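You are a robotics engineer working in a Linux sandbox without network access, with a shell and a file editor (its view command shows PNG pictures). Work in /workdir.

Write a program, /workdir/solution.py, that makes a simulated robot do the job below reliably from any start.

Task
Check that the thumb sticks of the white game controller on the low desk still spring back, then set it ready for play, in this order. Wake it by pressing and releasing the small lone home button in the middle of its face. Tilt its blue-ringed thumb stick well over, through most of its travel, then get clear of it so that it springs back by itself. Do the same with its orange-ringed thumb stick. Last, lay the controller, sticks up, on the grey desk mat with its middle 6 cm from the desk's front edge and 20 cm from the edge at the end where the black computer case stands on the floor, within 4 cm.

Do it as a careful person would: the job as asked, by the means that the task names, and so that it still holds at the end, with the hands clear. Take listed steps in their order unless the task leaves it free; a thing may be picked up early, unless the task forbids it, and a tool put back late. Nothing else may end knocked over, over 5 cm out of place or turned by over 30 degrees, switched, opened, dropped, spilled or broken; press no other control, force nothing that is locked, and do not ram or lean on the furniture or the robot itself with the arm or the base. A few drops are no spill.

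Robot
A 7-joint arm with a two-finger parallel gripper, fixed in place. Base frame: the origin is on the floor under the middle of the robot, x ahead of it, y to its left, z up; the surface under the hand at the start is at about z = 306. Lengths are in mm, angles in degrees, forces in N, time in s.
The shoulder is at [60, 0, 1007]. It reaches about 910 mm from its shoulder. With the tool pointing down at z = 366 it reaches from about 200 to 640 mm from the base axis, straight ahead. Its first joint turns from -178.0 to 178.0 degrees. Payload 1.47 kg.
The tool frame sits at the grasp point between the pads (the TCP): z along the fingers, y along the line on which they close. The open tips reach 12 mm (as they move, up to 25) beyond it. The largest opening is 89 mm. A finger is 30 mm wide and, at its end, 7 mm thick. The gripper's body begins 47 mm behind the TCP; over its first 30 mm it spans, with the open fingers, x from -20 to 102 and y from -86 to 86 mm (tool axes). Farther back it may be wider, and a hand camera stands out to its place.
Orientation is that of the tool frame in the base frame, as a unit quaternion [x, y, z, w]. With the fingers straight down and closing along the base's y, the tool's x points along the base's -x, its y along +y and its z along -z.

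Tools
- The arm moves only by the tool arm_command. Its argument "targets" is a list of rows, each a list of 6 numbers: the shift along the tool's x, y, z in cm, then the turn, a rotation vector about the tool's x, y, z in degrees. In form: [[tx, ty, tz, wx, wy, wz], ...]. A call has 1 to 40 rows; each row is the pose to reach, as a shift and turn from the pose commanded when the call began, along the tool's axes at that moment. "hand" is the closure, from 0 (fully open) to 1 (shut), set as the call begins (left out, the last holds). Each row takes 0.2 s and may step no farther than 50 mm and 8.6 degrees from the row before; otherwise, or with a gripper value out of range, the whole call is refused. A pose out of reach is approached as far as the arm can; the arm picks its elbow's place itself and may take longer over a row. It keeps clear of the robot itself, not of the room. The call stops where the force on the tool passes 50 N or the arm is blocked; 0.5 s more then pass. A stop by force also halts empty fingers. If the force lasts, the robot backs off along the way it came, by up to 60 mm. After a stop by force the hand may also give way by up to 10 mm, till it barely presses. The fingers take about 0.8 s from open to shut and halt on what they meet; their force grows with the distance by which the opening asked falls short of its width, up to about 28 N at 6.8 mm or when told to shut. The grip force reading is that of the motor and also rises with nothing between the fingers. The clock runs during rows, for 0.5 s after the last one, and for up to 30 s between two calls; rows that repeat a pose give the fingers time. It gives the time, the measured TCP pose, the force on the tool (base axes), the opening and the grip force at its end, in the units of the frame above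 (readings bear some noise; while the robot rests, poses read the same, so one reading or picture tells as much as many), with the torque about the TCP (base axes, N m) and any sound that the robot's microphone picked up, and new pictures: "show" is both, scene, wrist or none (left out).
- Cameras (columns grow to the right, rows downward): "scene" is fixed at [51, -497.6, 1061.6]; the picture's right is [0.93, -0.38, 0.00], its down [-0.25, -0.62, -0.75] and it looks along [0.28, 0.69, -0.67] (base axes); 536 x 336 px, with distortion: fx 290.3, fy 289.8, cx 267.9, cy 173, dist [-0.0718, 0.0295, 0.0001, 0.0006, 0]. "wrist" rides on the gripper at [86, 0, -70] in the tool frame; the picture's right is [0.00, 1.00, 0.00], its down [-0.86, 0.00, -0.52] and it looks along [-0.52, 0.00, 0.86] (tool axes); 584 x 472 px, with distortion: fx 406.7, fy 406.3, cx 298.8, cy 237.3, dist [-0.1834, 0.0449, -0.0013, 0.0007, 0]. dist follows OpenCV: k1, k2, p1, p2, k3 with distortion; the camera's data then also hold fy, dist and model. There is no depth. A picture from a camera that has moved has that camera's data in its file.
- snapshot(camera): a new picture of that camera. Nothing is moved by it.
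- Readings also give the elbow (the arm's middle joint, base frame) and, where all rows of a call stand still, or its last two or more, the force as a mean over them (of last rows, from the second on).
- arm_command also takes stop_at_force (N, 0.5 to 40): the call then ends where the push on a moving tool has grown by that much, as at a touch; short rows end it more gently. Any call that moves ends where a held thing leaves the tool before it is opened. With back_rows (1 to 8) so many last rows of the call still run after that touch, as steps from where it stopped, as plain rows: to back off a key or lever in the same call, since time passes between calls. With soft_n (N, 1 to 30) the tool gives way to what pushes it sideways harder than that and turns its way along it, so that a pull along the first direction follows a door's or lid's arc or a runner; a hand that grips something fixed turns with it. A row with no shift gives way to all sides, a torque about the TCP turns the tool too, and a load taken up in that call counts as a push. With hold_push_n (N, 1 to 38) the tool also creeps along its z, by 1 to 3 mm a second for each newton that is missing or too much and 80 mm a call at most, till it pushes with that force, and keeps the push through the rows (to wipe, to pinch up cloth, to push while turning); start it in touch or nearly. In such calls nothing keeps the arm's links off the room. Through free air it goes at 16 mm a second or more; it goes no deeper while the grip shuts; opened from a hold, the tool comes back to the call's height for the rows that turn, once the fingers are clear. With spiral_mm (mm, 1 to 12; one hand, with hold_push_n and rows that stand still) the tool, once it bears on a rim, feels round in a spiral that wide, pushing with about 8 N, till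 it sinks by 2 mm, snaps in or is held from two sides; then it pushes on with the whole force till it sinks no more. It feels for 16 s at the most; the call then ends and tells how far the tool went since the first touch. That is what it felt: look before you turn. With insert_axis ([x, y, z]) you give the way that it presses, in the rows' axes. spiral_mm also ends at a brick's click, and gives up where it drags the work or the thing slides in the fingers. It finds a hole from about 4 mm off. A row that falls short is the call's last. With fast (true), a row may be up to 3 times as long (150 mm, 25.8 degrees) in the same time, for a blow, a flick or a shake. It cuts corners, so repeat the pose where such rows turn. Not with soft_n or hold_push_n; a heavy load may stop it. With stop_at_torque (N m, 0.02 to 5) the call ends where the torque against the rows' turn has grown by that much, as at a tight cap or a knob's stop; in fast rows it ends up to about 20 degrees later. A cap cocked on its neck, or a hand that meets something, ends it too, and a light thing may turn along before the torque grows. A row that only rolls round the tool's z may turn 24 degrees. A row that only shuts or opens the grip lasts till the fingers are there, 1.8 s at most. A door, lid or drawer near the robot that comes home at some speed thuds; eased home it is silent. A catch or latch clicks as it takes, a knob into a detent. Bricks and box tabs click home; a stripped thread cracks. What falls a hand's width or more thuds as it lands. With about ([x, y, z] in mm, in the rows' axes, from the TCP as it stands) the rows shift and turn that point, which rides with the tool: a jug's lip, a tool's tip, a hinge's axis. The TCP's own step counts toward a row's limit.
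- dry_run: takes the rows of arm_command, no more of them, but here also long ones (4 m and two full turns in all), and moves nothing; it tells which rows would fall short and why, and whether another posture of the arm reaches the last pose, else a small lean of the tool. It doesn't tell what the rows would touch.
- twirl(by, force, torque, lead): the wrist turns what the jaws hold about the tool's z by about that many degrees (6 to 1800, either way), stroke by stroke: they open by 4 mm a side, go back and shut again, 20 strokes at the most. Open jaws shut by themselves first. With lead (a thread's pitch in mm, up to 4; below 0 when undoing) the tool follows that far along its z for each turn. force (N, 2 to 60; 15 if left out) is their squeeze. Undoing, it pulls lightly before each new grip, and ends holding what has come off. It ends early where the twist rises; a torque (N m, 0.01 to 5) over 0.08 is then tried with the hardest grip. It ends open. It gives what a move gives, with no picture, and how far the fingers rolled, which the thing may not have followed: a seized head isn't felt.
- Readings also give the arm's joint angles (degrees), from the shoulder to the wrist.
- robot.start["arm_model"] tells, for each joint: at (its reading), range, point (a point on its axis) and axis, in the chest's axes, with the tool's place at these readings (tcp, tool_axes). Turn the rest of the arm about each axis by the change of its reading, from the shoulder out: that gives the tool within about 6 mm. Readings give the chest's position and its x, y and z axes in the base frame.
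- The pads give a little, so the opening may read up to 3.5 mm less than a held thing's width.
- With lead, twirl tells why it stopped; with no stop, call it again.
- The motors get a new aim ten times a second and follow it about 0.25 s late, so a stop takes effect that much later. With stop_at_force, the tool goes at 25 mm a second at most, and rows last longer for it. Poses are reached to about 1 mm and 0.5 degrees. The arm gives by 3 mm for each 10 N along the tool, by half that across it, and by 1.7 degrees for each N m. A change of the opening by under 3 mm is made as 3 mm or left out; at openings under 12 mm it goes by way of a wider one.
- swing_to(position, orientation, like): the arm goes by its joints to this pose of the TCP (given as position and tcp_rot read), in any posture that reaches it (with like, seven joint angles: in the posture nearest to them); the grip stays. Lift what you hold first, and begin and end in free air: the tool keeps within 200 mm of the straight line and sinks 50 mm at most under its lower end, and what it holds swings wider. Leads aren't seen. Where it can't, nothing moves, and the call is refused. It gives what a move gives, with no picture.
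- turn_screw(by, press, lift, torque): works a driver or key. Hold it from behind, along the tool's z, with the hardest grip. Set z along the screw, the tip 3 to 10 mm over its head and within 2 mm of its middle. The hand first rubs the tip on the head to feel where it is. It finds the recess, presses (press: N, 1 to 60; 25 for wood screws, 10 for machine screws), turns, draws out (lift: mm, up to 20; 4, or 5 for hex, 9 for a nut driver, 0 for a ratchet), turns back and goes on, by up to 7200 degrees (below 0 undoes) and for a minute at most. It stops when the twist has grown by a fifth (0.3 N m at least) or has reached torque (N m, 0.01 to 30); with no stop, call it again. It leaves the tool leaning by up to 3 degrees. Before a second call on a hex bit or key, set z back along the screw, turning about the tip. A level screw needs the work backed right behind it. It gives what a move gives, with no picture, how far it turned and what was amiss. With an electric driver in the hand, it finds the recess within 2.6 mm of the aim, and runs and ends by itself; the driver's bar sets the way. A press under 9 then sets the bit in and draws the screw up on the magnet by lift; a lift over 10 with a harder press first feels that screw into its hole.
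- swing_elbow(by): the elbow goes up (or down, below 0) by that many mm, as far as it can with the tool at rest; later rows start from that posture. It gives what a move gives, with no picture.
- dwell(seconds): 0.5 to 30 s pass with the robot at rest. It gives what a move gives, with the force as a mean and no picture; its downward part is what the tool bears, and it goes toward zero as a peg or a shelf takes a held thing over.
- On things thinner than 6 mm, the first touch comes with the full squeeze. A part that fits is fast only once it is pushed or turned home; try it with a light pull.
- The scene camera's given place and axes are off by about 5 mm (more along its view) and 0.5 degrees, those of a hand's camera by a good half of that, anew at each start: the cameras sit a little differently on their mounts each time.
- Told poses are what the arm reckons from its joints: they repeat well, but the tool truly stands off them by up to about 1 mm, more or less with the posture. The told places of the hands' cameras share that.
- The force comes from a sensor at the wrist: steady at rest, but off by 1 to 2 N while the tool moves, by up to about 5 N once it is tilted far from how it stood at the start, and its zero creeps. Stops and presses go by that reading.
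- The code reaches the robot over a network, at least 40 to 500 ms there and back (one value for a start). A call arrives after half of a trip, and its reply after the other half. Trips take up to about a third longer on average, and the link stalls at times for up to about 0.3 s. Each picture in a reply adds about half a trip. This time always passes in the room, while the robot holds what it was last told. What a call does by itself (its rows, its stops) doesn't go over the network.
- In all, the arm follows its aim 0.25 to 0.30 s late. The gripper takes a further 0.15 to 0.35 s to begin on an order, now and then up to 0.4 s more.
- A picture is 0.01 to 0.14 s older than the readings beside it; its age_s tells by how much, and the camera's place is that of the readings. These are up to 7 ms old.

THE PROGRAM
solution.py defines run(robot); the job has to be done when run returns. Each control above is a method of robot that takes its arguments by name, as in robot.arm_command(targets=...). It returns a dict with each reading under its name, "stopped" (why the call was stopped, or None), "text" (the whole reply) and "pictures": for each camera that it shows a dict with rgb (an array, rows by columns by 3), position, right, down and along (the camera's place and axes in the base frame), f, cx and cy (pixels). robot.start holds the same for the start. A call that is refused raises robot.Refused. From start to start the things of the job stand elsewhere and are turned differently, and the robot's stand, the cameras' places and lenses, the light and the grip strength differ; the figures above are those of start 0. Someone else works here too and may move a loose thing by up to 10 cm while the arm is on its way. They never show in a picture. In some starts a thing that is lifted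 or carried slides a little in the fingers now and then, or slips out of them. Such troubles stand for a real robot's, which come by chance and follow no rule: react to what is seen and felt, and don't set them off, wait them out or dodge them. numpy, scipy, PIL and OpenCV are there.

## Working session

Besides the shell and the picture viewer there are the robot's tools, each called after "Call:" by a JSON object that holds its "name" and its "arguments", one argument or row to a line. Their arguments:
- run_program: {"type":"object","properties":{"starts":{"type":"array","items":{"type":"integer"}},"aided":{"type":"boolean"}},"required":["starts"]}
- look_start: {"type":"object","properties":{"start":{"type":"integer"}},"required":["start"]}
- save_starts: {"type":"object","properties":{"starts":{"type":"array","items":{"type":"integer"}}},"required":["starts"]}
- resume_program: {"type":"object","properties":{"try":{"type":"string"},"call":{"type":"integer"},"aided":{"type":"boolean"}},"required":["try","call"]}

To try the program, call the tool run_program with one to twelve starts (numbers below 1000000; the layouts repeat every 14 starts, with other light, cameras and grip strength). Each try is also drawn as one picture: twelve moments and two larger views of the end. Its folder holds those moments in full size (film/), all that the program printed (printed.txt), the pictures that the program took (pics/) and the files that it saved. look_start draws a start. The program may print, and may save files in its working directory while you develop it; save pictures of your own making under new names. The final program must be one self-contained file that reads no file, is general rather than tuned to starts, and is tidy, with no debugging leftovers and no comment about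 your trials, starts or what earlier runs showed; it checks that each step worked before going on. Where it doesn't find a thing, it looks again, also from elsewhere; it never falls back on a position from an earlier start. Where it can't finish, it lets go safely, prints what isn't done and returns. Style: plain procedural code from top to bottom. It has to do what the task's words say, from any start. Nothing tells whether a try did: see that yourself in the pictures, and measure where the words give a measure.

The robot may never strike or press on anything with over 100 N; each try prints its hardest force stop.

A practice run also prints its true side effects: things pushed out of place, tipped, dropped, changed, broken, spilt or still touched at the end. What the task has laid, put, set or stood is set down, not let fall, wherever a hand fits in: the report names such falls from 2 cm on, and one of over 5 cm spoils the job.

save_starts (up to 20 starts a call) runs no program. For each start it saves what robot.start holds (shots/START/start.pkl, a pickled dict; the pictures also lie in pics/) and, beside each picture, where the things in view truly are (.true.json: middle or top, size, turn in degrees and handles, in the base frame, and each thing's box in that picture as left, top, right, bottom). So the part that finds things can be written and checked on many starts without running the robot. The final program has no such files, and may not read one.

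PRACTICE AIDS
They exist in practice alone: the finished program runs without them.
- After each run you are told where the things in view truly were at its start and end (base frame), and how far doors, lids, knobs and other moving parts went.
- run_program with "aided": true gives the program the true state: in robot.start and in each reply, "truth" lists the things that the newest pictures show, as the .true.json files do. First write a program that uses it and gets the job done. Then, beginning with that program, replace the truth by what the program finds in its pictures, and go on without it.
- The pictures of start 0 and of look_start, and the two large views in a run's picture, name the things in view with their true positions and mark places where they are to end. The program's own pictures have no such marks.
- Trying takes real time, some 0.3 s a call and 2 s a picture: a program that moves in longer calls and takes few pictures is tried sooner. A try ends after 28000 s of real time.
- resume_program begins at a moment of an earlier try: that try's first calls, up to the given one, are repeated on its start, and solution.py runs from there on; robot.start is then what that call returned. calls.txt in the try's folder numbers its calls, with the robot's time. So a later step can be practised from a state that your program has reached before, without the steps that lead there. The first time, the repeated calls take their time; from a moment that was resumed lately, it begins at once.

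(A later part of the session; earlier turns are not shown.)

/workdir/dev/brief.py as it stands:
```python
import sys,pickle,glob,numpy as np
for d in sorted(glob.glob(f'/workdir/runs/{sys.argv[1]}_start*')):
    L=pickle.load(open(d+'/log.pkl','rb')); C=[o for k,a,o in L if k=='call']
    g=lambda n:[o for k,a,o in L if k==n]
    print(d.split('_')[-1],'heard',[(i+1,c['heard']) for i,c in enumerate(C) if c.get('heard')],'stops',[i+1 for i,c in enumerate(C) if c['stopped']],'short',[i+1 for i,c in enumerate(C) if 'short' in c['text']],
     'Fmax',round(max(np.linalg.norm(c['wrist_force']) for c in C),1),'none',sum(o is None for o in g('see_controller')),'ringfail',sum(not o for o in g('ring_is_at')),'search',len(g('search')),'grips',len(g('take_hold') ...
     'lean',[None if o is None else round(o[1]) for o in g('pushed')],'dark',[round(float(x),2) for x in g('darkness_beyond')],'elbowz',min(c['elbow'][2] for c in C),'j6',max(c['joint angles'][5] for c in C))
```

```bash
cd /workdir && ls && wc -l dev/main.py solution.py && cat dev/main.py
```

```text
dev
pics
runs
shots
solution.py
start0
  564 dev/main.py
  600 solution.py
 1164 total
"""Wake the game controller, try both thumb sticks, and lay it on the desk mat.

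A pose is [x, y, z, yaw] in the base frame (mm, degrees). The controller's pose is
that of the point between its two glowing rings. Its u axis runs from the blue ring
to the orange one, its v axis from the handles towards the shoulder buttons.
"""
from types import SimpleNamespace

import cv2
import numpy as np
from scipy.ndimage import binary_opening, maximum_filter
from scipy.optimize import least_squares
from scipy.spatial.transform import Rotation
from scipy.special import expit

UP = np.array([0.0, 0.0, 1.0])

# The controller. A stick's side is both the sign of its u and of its ring's red - blue.
BLUE, ORANGE = -1, 1
STICK_SPAN = 56.5
RING_RADIUS, RING_HEIGHT = 10.0, 45.0
CAP_RADIUS, STICK_LENGTH, PIVOT_DEPTH = 7.65, 19.7, 10.0
HOME_V = 13.7
MIDDLE_U, MIDDLE_V = 1.8, -13.3
WAIST_V, WAIST_WIDTH = 6.3, 57.0

# The desk. The controller is laid a little short of the 60 mm asked for, well within
# the tolerance, so that its triggers stay off the keyboard.
DESK_Z = 306.0
BARE_STRIP = 3.0
FROM_FRONT, FROM_END = 51.0, 200.0

# The hand: how far the shut fingertips reach beyond the TCP, and its closure round the waist.
TIP = 25.0
AROUND_WAIST = 0.26
SURVEY_HEIGHT, SURVEY_TURN = 210.0, -50.0
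CARRY_LIFT = 10.0

# The stroke that tilts a stick: a little aside, so that the camera sees the cap, and
# with the fingertips high enough over the face to miss the buttons.
STROKE_ASIDE, STROKE_HEIGHT = -6.0, 5.7
STROKE_FROM_V, STROKE_TO_V = -19.3, -5.3


class Unfinished(Exception):
    """A step could not be done or confirmed."""


# ---------------------------------------------------------------- geometry

def wrap(angle):
    return (angle + 180) % 360 - 180


def heading(vector):
    return np.degrees(np.arctan2(vector[1], vector[0]))


def direction(yaw):
    return np.array([np.cos(np.radians(yaw)), np.sin(np.radians(yaw)), 0.0])


def point(pose, u=0.0, v=0.0, up=0.0):
    """Base frame position of (u, v, up) in a pose's axes; u and v may be arrays."""
    return (pose[:3] + np.multiply.outer(u, direction(pose[3]))
            + np.multiply.outer(v, direction(pose[3] + 90)) + up * UP)


def ring(pad, side):
    return point(pad, side * STICK_SPAN / 2)


def pose_between(blue, orange):
    return np.append((blue + orange) / 2, heading(orange - blue))


# ---------------------------------------------------------------- cameras

def camera_axes(pic):
    return np.array([pic["right"], pic["down"], pic["along"]])


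def project(pic, points):
    """Pixels of base frame points; those far outside the view go far off the picture."""
    local = (np.asarray(points) - pic["position"]) @ camera_axes(pic).T
    depth = np.maximum(local[..., 2], 1e-3)
    x, y = local[..., 0] / depth, local[..., 1] / depth
    k1, k2, p1, p2, k3 = pic["dist"]
    r = x * x + y * y
    gain = 1 + r * (k1 + r * (k2 + r * k3))
    pixels = np.stack([pic["f"] * (x * gain + 2 * p1 * x * y + p2 * (r + 2 * x * x)) + pic["cx"],
                       pic["fy"] * (y * gain + 2 * p2 * x * y + p1 * (r + 2 * y * y)) + pic["cy"]], -1)
    pixels[r > 0.4 * (np.hypot(*pic["rgb"].shape[:2]) / pic["f"]) ** 2] = -1e4
    return pixels


def rays(pic, pixels):
    matrix = np.array([[pic["f"], 0, pic["cx"]], [0, pic["fy"], pic["cy"]], [0, 0, 1.0]])
    flat = cv2.undistortPoints(pixels.astype(float).reshape(-1, 1, 2), matrix, np.array(pic["dist"], float))
    return np.c_[flat.reshape(-1, 2), np.ones(len(pixels))] @ camera_axes(pic)


def sample(pic, grid):
    """Colours at a grid of base frame points; NaN outside the picture."""
    pixels = project(pic, grid).astype(np.float32)
    return cv2.remap(pic["rgb"].astype(np.float32), pixels[..., 0], pixels[..., 1], cv2.INTER_LINEAR,
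                     borderValue=(np.nan,) * 3)


def wrist_picture(reply, mount):
    """A reply's wrist picture, with its camera shifted and turned by the mount's error."""
    pic = dict(reply["pictures"]["wrist"])
    tool = Rotation.from_quat(reply["tcp_rot"])
    turn = Rotation.from_rotvec(tool.apply(mount[3:]), degrees=True)
    pic["position"] = pic["position"] + tool.apply(mount[:3])
    pic["right"], pic["down"], pic["along"] = turn.apply(camera_axes(pic))
    return pic


# ---------------------------------------------------------------- seeing the controller

def spot_controller(pic, least_score):
    """Rough poses, likeliest first: a blue and an orange light, a stick span apart, on a plain face."""
    base = np.array([0, 0, DESK_Z + RING_HEIGHT, 0])
    grid = point(base, *np.meshgrid(np.arange(-500, 950, 2.0), np.arange(-900, 900, 2.0)))
    plan = np.nan_to_num(sample(pic, grid))
    warmth = (plan[..., 0] - plan[..., 2]) * plan.max(-1) / 255
    warmth = cv2.GaussianBlur(warmth, (0, 0), 3) - cv2.GaussianBlur(warmth, (0, 0), 9)
    spots = {}
    for side in (BLUE, ORANGE):
        strength = side * warmth
        peaks = (strength == maximum_filter(strength, 9)) & (strength > 8)
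        spots[side] = list(zip(grid[peaks], strength[peaks]))

    found = []
    for blue, blue_strength in spots[BLUE]:
        for orange, orange_strength in spots[ORANGE]:
            misfit = np.linalg.norm(orange - blue) - STICK_SPAN
            if abs(misfit) > 14:
                continue
            pad = pose_between(blue, orange)
            face = sample(pic, point(pad, *np.meshgrid(np.arange(-12, 13, 1.5), np.arange(-10, 20, 1.5))))
            level = face.mean() + 1
            tint = np.ptp(face.mean((0, 1))) / level
            roughness = np.median(np.hypot(*np.gradient(face.mean(-1)))) / level
            score = np.sqrt(blue_strength * orange_strength) * min(1, level / 80) / (
                1 + (misfit / 12) ** 2 + (tint / 0.25) ** 2 + (roughness / 0.04) ** 2)
            if score > least_score and 250 < np.linalg.norm(pad[:2]) < 720:
                found.append((score, pad))
    return [pad for _, pad in sorted(found, key=lambda entry: -entry[0])[:3]]


def ring_glow(pic, centre, side):
    """Rays round a ring and how much each glows (0 to 1), leaving out the black fingers."""
    outline = project(pic, [centre + 18 * direction(a) for a in range(0, 360, 20)])
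    if np.abs(outline).max() > 5000:
        return None
    patch = cv2.fillConvexPoly(np.zeros(pic["rgb"].shape[:2], np.uint8), np.int32(outline), 1)
    level = pic["rgb"].max(-1)
    rows, columns = np.nonzero(patch & (level > 0.38 * np.percentile(level, 75)))
    if len(rows) < 100:
        return None
    colour = pic["rgb"][rows, columns].astype(float)
    chroma = side * (colour[:, 0] - colour[:, 2])
    chroma -= np.percentile(chroma, 35)
    glowing = (chroma > 35) & (colour.max(1) > 140)
    if glowing.sum() < 20:
        return None
    glow = np.clip((chroma / np.percentile(chroma[glowing], 35) - 0.2) / 0.6, 0, 1)
    some = slice(None, None, 1 + len(rows) // 4000)
    return rays(pic, np.c_[columns, rows][some]), glow[some]


def fit_stick(pic, guess, side, yaw, lean=0.0):
    """Fit a glowing disc half hidden by the stick's cap.

    Gives the ring's centre and the stick's lean towards v in degrees, or None.
    """
    seen = ring_glow(pic, guess, side)
    if seen is None:
        return None
    sight, glow = seen
    eye = np.asarray(pic["position"])
    pixel_size = np.linalg.norm(guess - eye) / pic["f"]

    def disc(centre, normal, radius, blur):
        hits = eye + sight * ((centre - eye) @ normal / (sight @ normal))[:, None]
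        return expit((radius - np.linalg.norm(hits - centre, axis=1)) / (blur * pixel_size))

    def misfit(values, blur):
        centre = guess + [values[0], values[1], 0]
        angle = np.radians(values[2])
        stem = np.cos(angle) * UP + np.sin(angle) * direction(yaw + 90)
        cap = disc(centre - PIVOT_DEPTH * UP + STICK_LENGTH * stem, stem, CAP_RADIUS, blur)
        return np.append(disc(centre, UP, RING_RADIUS, blur) * (1 - cap) - glow, (values[2] - lean) / 30)

    values = [0.0, 0.0, lean]
    for blur in (2.0, 0.5):
        fit = least_squares(misfit, values, args=(blur,), x_scale=[1, 1, 3], max_nfev=25)
        values = fit.x
    if 2 * fit.cost > 0.35 * glow.sum():
        return None
    return guess + [values[0], values[1], 0], values[2]


def see_controller(pic):
    """Exact pose from a wrist picture, with the height given by the sticks' span, or None."""
    eye = np.asarray(pic["position"])
    for pad in spot_controller(pic, 7):
        for _ in range(3):
            fits = [fit_stick(pic, ring(pad, side), side, pad[3]) for side in (BLUE, ORANGE)]
            if None in fits:
                break
            (blue, _), (orange, _) = fits
            scale = STICK_SPAN / np.linalg.norm(orange - blue)
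            pad = pose_between(eye + scale * (blue - eye), eye + scale * (orange - eye))
        else:
            return pad
    return None


# ---------------------------------------------------------------- seeing the desk

def desk_colours(pic, pose, us, vs):
    """Colours on the desk's plane, rows by v and columns by u; NaN where fingers may be."""
    grid = point(pose, *np.meshgrid(us, vs))
    colours = sample(pic, grid)
    colours[project(pic, grid)[..., 1] > pic["cy"] + 0.12 * pic["fy"]] = np.nan
    return colours


def wood_step(pic, pose, us, vs):
    """How much more wood-coloured it is just before each (u, v) than just behind it."""
    before, behind = (desk_colours(pic, pose, us, vs + shift) for shift in (-3, 3))
    before, behind = ((c[..., 0] - c[..., 2]) / (c.mean(-1) + 10) for c in (before, behind))
    return before - behind


def see_front_edge(pic, near):
    """The line where the mat ends and bare wood shows, between `near` and the robot.

    Gives a pose on that line, with v pointing into the desk, or None.
    """
    us, vs = np.arange(-450, 450, 6.0), np.arange(-250, 0, 2.0)
    lines = []
    for yaw in heading(near) - 90 + np.arange(-75, 76):
        support = np.nan_to_num(wood_step(pic, np.append(near, yaw), us, vs)).clip(0, 0.4).sum(1)
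        lines.append((support.max(), vs[support.argmax()], yaw))
    _, offset, yaw = max(lines)

    pose = np.append(near, yaw)
    vs = offset + np.arange(-8, 8.1, 0.5)
    step = np.nan_to_num(wood_step(pic, pose, us, vs))
    clear = step.max(0) > 0.25
    if clear.sum() < 25:
        return None
    weight = (step[:, clear] - 0.5 * step[:, clear].max(0)).clip(0)
    border = vs @ weight / weight.sum(0)
    slope, offset = least_squares(lambda line: line[0] * us[clear] + line[1] - border, [0, offset],
                                  loss="soft_l1").x
    return np.append(point(pose, 0, offset), yaw + np.degrees(np.arctan(slope)))


def see_desk_end(pic, edge, side):
    """The u at which the wooden edge ends on that side, or None if it runs out of view."""
    us = side * np.arange(-200, 900, 2.0)
    step = wood_step(pic, edge, us, np.zeros(1))[0]
    wood = np.flatnonzero(binary_opening(np.nan_to_num(step) > 0.3, np.ones(12)))
    if len(wood) < 40 or np.isfinite(step[wood[-1]:]).sum() < 25:
        return None
    return us[wood[-1]]


def darkness_beyond(pic, edge, end, side):
    """How much darker than the floor it is beyond an end of the desk, from 0 to 1."""
    beyond = desk_colours(pic, edge, end + side * np.arange(20, 80, 3.0), np.arange(-20, 150, 3.0))
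    floor = desk_colours(pic, edge, end - side * np.arange(0, 300, 3.0), np.arange(-150, -30, 3.0))
    return np.nan_to_num(1 - np.nanmedian(beyond) / np.nanpercentile(floor, 75))


# ---------------------------------------------------------------- moving

def position(job):
    return np.array(job.now["position"], float)


def tool_yaw(job):
    return heading(Rotation.from_quat(job.now["tcp_rot"]).apply([1, 0, 0]))


def fingers_down(yaw):
    return Rotation.from_euler("xz", [180, yaw], degrees=True)


def move(job, target, yaw=None, step=35.0, rest=2, **options):
    """Go straight to target with the fingers down, `step` mm a row. Tells whether it got there."""
    start, start_yaw = position(job), tool_yaw(job)
    to_tool = Rotation.from_quat(job.now["tcp_rot"]).inv()
    turn = 0.0 if yaw is None else wrap(yaw - start_yaw)
    count = int(np.clip(np.ceil(max(np.linalg.norm(target - start) / step, abs(turn) / 8)), 1, 40 - rest))
    rows = [[*to_tool.apply(share * (target - start)) / 10,
             *(to_tool * fingers_down(start_yaw + share * turn)).as_rotvec(degrees=True)]
            for share in np.arange(1, count + 1) / count]
    job.now = job.robot.arm_command(targets=np.array(rows + rows[-1:] * rest).tolist(), **options)
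    return (not job.now["stopped"] and np.linalg.norm(position(job) - target) < 4
            and abs(wrap(tool_yaw(job) - start_yaw - turn)) < 3)


def swing_round(job, target, yaw):
    """Take a posture with the elbow up and the wrist unwound, which leaves room to turn both ways."""
    bearing = heading(target)
    job.now = job.robot.swing_to(position=target.tolist(), orientation=fingers_down(yaw).as_quat().tolist(),
                                 like=[bearing, 50, 0, 135, 0, 0, wrap(bearing - yaw)])


def set_hand(job, closure):
    job.now = job.robot.arm_command(targets=[[0.0] * 6] * 7, hand=closure)


def rise_to(job, height, **options):
    return move(job, position(job) + max(0, height - position(job)[2]) * UP, step=12, **options)


def picture(job):
    """A wrist picture from where the hand is now."""
    if "wrist" not in (job.now.get("pictures") or {}):
        job.now = job.robot.arm_command(targets=[[0.0] * 6] * 2, show="wrist")
    return wrist_picture(job.now, job.mount)


# ---------------------------------------------------------------- finding things

def search(job):
    """Find the controller, from other places if need be, and end high above it, lined up with it."""
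    height = DESK_Z + RING_HEIGHT + SURVEY_HEIGHT

    def hover(bearing, radius):
        target = radius * direction(bearing) + height * UP
        move(job, target, tool_yaw(job) + bearing - heading(position(job)), show="both")
        return target

    rise_to(job, height, show="both")
    for next_bearing in (0, 30, -30, 15, -15, 45):
        guess = see_controller(picture(job))
        guesses = spot_controller(job.now["pictures"]["scene"], 12) if guess is None else [guess]
        if guesses:
            in_front = hover(heading(guesses[0]), np.linalg.norm(guesses[0][:2]) - 90)
            pad = see_controller(picture(job))
            if pad is not None:
                swing_round(job, in_front, pad[3])
                return pad
        hover(next_bearing, 350)
    raise Unfinished("the controller is not to be seen")


def look(job, u=-25.0, up=72.0, turn=0.0):
    """Renew the controller's pose from a place over it, following it if it has been moved."""
    for _ in range(5):
        expected = job.pad
        arrived = move(job, point(expected, u, 0, up), expected[3] + turn, show="wrist")
        seen = see_controller(picture(job)) if arrived else None
        if seen is None:
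            job.pad = search(job)
            continue
        job.pad = seen
        if np.linalg.norm(seen[:2] - expected[:2]) < 15 and abs(wrap(seen[3] - expected[3])) < 8:
            return
    raise Unfinished("the controller cannot be looked at closely")


def ring_is_at(job, centre, side, slack=2.5):
    fit = fit_stick(picture(job), centre, side, job.pad[3])
    return fit is not None and np.linalg.norm(fit[0] - centre) < slack


def calibrate(job):
    """Find the wrist camera's mount error from three views of the rings at different yaws."""
    for _ in range(4):
        views = []
        for u, up, turn in ((0, 160, SURVEY_TURN), (0, 130, 50), (-18, 90, 0)):
            look(job, u, up, turn)
            views.append((job.now, project(picture(job), [ring(job.pad, BLUE), ring(job.pad, ORANGE)])))

        def misfit(values):
            mount, pad = values[:6], values[6:]
            rings = [ring(pad, BLUE), ring(pad, ORANGE)]
            errors = [project(wrist_picture(reply, mount), rings) - pixels for reply, pixels in views]
            return np.concatenate([np.ravel(errors) / 0.7, mount[:3] / 3, mount[3:] / 0.3])

        fit = least_squares(misfit, np.append(job.mount, job.pad))
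        if np.abs(fit.fun).max() < 3.5:
            job.mount, job.pad = fit.x[:6], fit.x[6:]
            return
    raise Unfinished("the views of the controller do not agree")


def find_goal(job):
    """The pose at which the controller is to lie, from the desk's corner by the black case."""
    near = point(job.pad, up=-RING_HEIGHT)
    rise_to(job, job.pad[2] + 120)
    facing = np.append(job.pad[:3], heading(near) - 90)
    for u, v in ((20, -70), (100, -70), (-30, -120)):
        move(job, point(facing, u, v, SURVEY_HEIGHT), job.pad[3] + SURVEY_TURN, show="wrist")
        edge = see_front_edge(picture(job), near)
        if edge is not None:
            break
    else:
        raise Unfinished("the desk's front edge is not to be seen")

    ends = []
    for side, first in ((1, 190), (-1, 100)):
        for distance in range(first, 600, 100):
            arrived = move(job, point(edge, side * distance, -15, RING_HEIGHT + SURVEY_HEIGHT),
                           edge[3] + SURVEY_TURN, show="wrist")
            pic = picture(job)
            line = see_front_edge(pic, near)
            end = None if line is None else see_desk_end(pic, line, side)
            if end is not None:
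                middle = point(line, end - side * FROM_END, FROM_FRONT - BARE_STRIP, RING_HEIGHT)
                goal = point(np.append(middle, line[3]), -MIDDLE_U, -MIDDLE_V)
                ends.append((darkness_beyond(pic, line, end, side), np.append(goal, line[3])))
            if end is not None or not arrived:
                break
        if ends and ends[-1][0] > 0.48:
            break
    darkness, goal = max(ends, key=lambda end: end[0], default=(0, None))
    if darkness < 0.4:
        raise Unfinished("the desk's end by the black case is not to be seen")
    return goal


# ---------------------------------------------------------------- the steps of the job

def come_down(job, u, v, up, side):
    """Bring the hand down on a place of the controller, as long as that ring stays where it was seen."""
    centre, yaw = ring(job.pad, side), job.pad[3]
    return (move(job, point(job.pad, u, v, TIP + 27), yaw, show="wrist")
            and ring_is_at(job, centre, side)
            and move(job, point(job.pad, u, v, up), yaw, step=4, rest=3, stop_at_force=4, show="wrist")
            and ring_is_at(job, centre, side))


def press_home(job):
    """Press the home button with the shut fingertips until it clicks and bottoms out."""
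    set_hand(job, 1.0)
    for _ in range(4):
        look(job)
        clicked = False
        if come_down(job, 0, HOME_V, TIP + 9, ORANGE):
            unloaded = job.now["wrist_force"][2]
            for _ in range(15):
                job.now = job.robot.arm_command(targets=[[0, 0, 0.12, 0, 0, 0]] * 3)
                clicked = clicked or "click" in str(job.now.get("heard"))
                if job.now["stopped"] or job.now["wrist_force"][2] - unloaded > 3.5:
                    break
        job.face_z = position(job)[2] - TIP
        rise_to(job, job.pad[2] + TIP + 30)
        if clicked:
            return
    raise Unfinished("the home button does not click")


def try_stick(job, side):
    """Push a stick forward to its stop with the side of the fingertips, then lift off it."""
    u = side * STICK_SPAN / 2 + STROKE_ASIDE
    for attempt in range(4):
        look(job)
        pad, centre = job.pad, ring(job.pad, side)
        level = job.face_z + STROKE_HEIGHT + TIP - pad[2]
        tilted = False
        if come_down(job, u, STROKE_FROM_V, level, side):
            move(job, point(pad, u, STROKE_TO_V + attempt, level), pad[3], step=2, show="wrist")
            pushed = fit_stick(picture(job), centre, side, pad[3], lean=15)
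            tilted = "thud" in str(job.now.get("heard")) or (pushed is not None and pushed[1] > 16)
        rise_to(job, pad[2] + level + 25)
        if tilted:
            look(job)
            released = fit_stick(picture(job), ring(job.pad, side), side, job.pad[3])
            if released is not None and abs(released[1]) < 6:
                return
    raise Unfinished("the stick is not seen to tilt and spring back")


def take_hold(job):
    """Grip the controller across its waist and lift it just off the mat."""
    if not come_down(job, MIDDLE_U, WAIST_V, job.face_z - job.pad[2] - 0.6, ORANGE):
        return False
    job.rest_z = position(job)[2]
    set_hand(job, 1.0)
    if abs(job.now["opening"] - WAIST_WIDTH) > 5:
        return False
    return move(job, position(job) + CARRY_LIFT * UP, job.pad[3], step=3, show="wrist")


def carry(job, goal):
    """Carry the controller over the goal in short legs, stopping if it slides in the fingers."""
    start, start_yaw = position(job), tool_yaw(job)
    lifted = fit_stick(picture(job), ring(job.pad, ORANGE) + CARRY_LIFT * UP, ORANGE, start_yaw)
    if lifted is None or np.linalg.norm(lifted[0][:2] - ring(job.pad, ORANGE)[:2]) > 5:
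        return
    in_hand = Rotation.from_quat(job.now["tcp_rot"]).inv().apply(lifted[0] - start)
    target, turn = point(goal, MIDDLE_U, WAIST_V, start[2] - goal[2]), wrap(goal[3] - start_yaw)
    legs = int(1 + max(np.linalg.norm(target - start) // 35, abs(turn) // 8))
    for share in np.arange(1, legs + 1) / legs:
        free = move(job, start + share * (target - start), start_yaw + share * turn, step=4,
                    stop_at_force=6, show="wrist")
        expected = position(job) + Rotation.from_quat(job.now["tcp_rot"]).apply(in_hand)
        if not (free and ring_is_at(job, expected, ORANGE, slack=3)):
            print("The controller has slid or met something; setting it down for a new grip.")
            return


def let_go(job):
    """Set down whatever the fingers hold, open them and lift the hand clear."""
    if job.rest_z is not None:
        if job.now["opening"] > WAIST_WIDTH - 15:
            move(job, np.append(position(job)[:2], job.rest_z - 4), step=1, rest=0, stop_at_force=3)
        set_hand(job, AROUND_WAIST)
        job.rest_z = None
    rise_to(job, job.pad[2] + 72)


def lay_down(job, goal):
    """Move the controller to the goal, taking a new grip until it is seen to lie there."""
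    look(job)
    set_hand(job, AROUND_WAIST)
    for _ in range(10):
        if take_hold(job):
            carry(job, goal)
            hand = np.append(position(job)[:2], [job.pad[2], tool_yaw(job)])
            job.pad = np.append(point(hand, -MIDDLE_U, -WAIST_V), hand[3])
        let_go(job)
        look(job)
        off = job.pad - goal
        if np.linalg.norm(off[:2]) < 10 and abs(off[2]) < 4 and abs(wrap(off[3])) < 8:
            return
    raise Unfinished("the controller does not come to lie at its place")


def run(robot):
    job = SimpleNamespace(
        robot=robot,
        now=robot.start,    # the newest reply
        mount=np.zeros(6),  # the wrist camera's shift and turn on its mount
        pad=None,           # the controller's pose
        face_z=None,        # the height of its face, as felt
        rest_z=None)        # while it is held: the TCP's height at which it rests on the mat
    to_do = ["wake the controller", "try the blue stick", "try the orange stick", "lay it on the mat"]
    try:
        job.pad = search(job)
        calibrate(job)
        goal = find_goal(job)
        press_home(job)
        to_do.pop(0)
        for side in (BLUE, ORANGE):
            try_stick(job, side)
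            to_do.pop(0)
        lay_down(job, goal)
        print("Done: the controller is awake, both sticks spring back, and it lies at its place.")
    except (Unfinished, robot.Refused) as trouble:
        print(f"Stopped: {trouble}. Not done: {', '.join(to_do)}.")
        if job.pad is not None:
            let_go(job)
    rise_to(job, DESK_Z + 200)
```

```bash
cd /workdir && python3 dev/brief.py 013 2>&1 | tail -80; python3 dev/swing.py 013 2>&1 | tail -30
```

```text
start207 heard [(18, 'click'), (24, 'thud'), (30, 'thud')] stops [43] short [] Fmax 5.9 none 0 ringfail 0 search 1 grips 1 lean [19, 20] dark [0.59] elbowz 899.0 j6 27.6
start208 heard [(23, 'click'), (29, 'thud'), (35, 'thud')] stops [48] short [] Fmax 6.0 none 0 ringfail 0 search 1 grips 1 lean [19, 20] dark [0.6] elbowz 916.1 j6 23.4
start209 heard [(26, 'click'), (32, 'thud'), (38, 'thud')] stops [51] short [] Fmax 5.7 none 0 ringfail 0 search 1 grips 1 lean [20, 19] dark [0.59] elbowz 898.1 j6 27.2
start210 heard [(20, 'click'), (26, 'thud'), (32, 'thud')] stops [45] short [] Fmax 6.3 none 0 ringfail 0 search 1 grips 1 lean [20, 20] dark [0.57] elbowz 922.8 j6 24.2
start211 heard [(25, 'click'), (38, 'thud')] stops [51] short [] Fmax 5.8 none 0 ringfail 0 search 1 grips 1 lean [17, 19] dark [0.58] elbowz 923.0 j6 21.6
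start212 heard [(25, 'click'), (31, 'thud'), (37, 'thud')] stops [50] short [] Fmax 4.7 none 0 ringfail 0 search 1 grips 1 lean [21, 21] dark [0.55] elbowz 906.0 j6 27.9
start213 heard [(26, 'click'), (32, 'thud'), (38, 'thud')] stops [51] short [] Fmax 6.1 none 0 ringfail 0 search 1 grips 1 lean [19, 19] dark [0.64] elbowz 923.0 j6 23.9
start214 heard [(20, 'click'), (27, 'thud'), (33, 'thud')] stops [46] short [] Fmax 5.9 none 0 ringfail 0 search 1 grips 1 lean [20, 20] dark [0.58] elbowz 915.8 j6 20.8
start207 [ 29  50   2 130  59  -2 129] [ 22  49   1 136   7  -6  60] dev 9 tilt 1 zmin 561 body v 6 dt 2.8
   after: j5 -17.0 33.1 j7 31.4 92.8
start208 [ 27  50  -8 133 -59  -7 -95] [ 28  49   5 139  23  -9  53] dev 26 tilt 2 zmin 561 body v 78 dt 5.0
   after: j5 -0.2 50.7 j7 23.1 87.0
start209 [ 18  50  -5 132 -55  -5 -80] [ 22  49   0 137  -2  -7  70] dev 9 tilt 1 zmin 561 body v 67 dt 4.3
   after: j5 -18.9 31.3 j7 32.5 96.7
start210 [ 26  51 -15 138 -55 -14 -68] [ 18  49   5 143  18 -13  49] dev 22 tilt 2 zmin 559 body v 80 dt 3.8
   after: j5 -6.2 44.5 j7 19.9 79.4
start211 [ 29  51 -10 132 -66  -8 -85] [ 29  49   2 140  11  -9  64] dev 23 tilt 2 zmin 561 body v 76 dt 4.4
   after: j5 -11.1 39.9 j7 32.4 95.1
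start212 [  19   50   -4  134  -41   -4 -109] [ 23  49   0 137  -2  -6  70] dev 5 tilt 0 zmin 561 body v 63 dt 4.7
   after: j5 -19.1 31.5 j7 32.6 97.1
start213 [  -4   51   10  131 -105    8  -62] [ 19  49   2 145   6 -14  59] dev 57 tilt 10 zmin 559 body v 82 dt 3.5
   after: j5 -16.2 35.0 j7 27.6 88.1
start214 [ 27  51  -9 132 -67  -8 -98] [ 28  49   1 140   8  -9  66] dev 23 tilt 2 zmin 560 body v 74 dt 5.0
   after: j5 -16.9 28.4 j7 37.3 99.4
```

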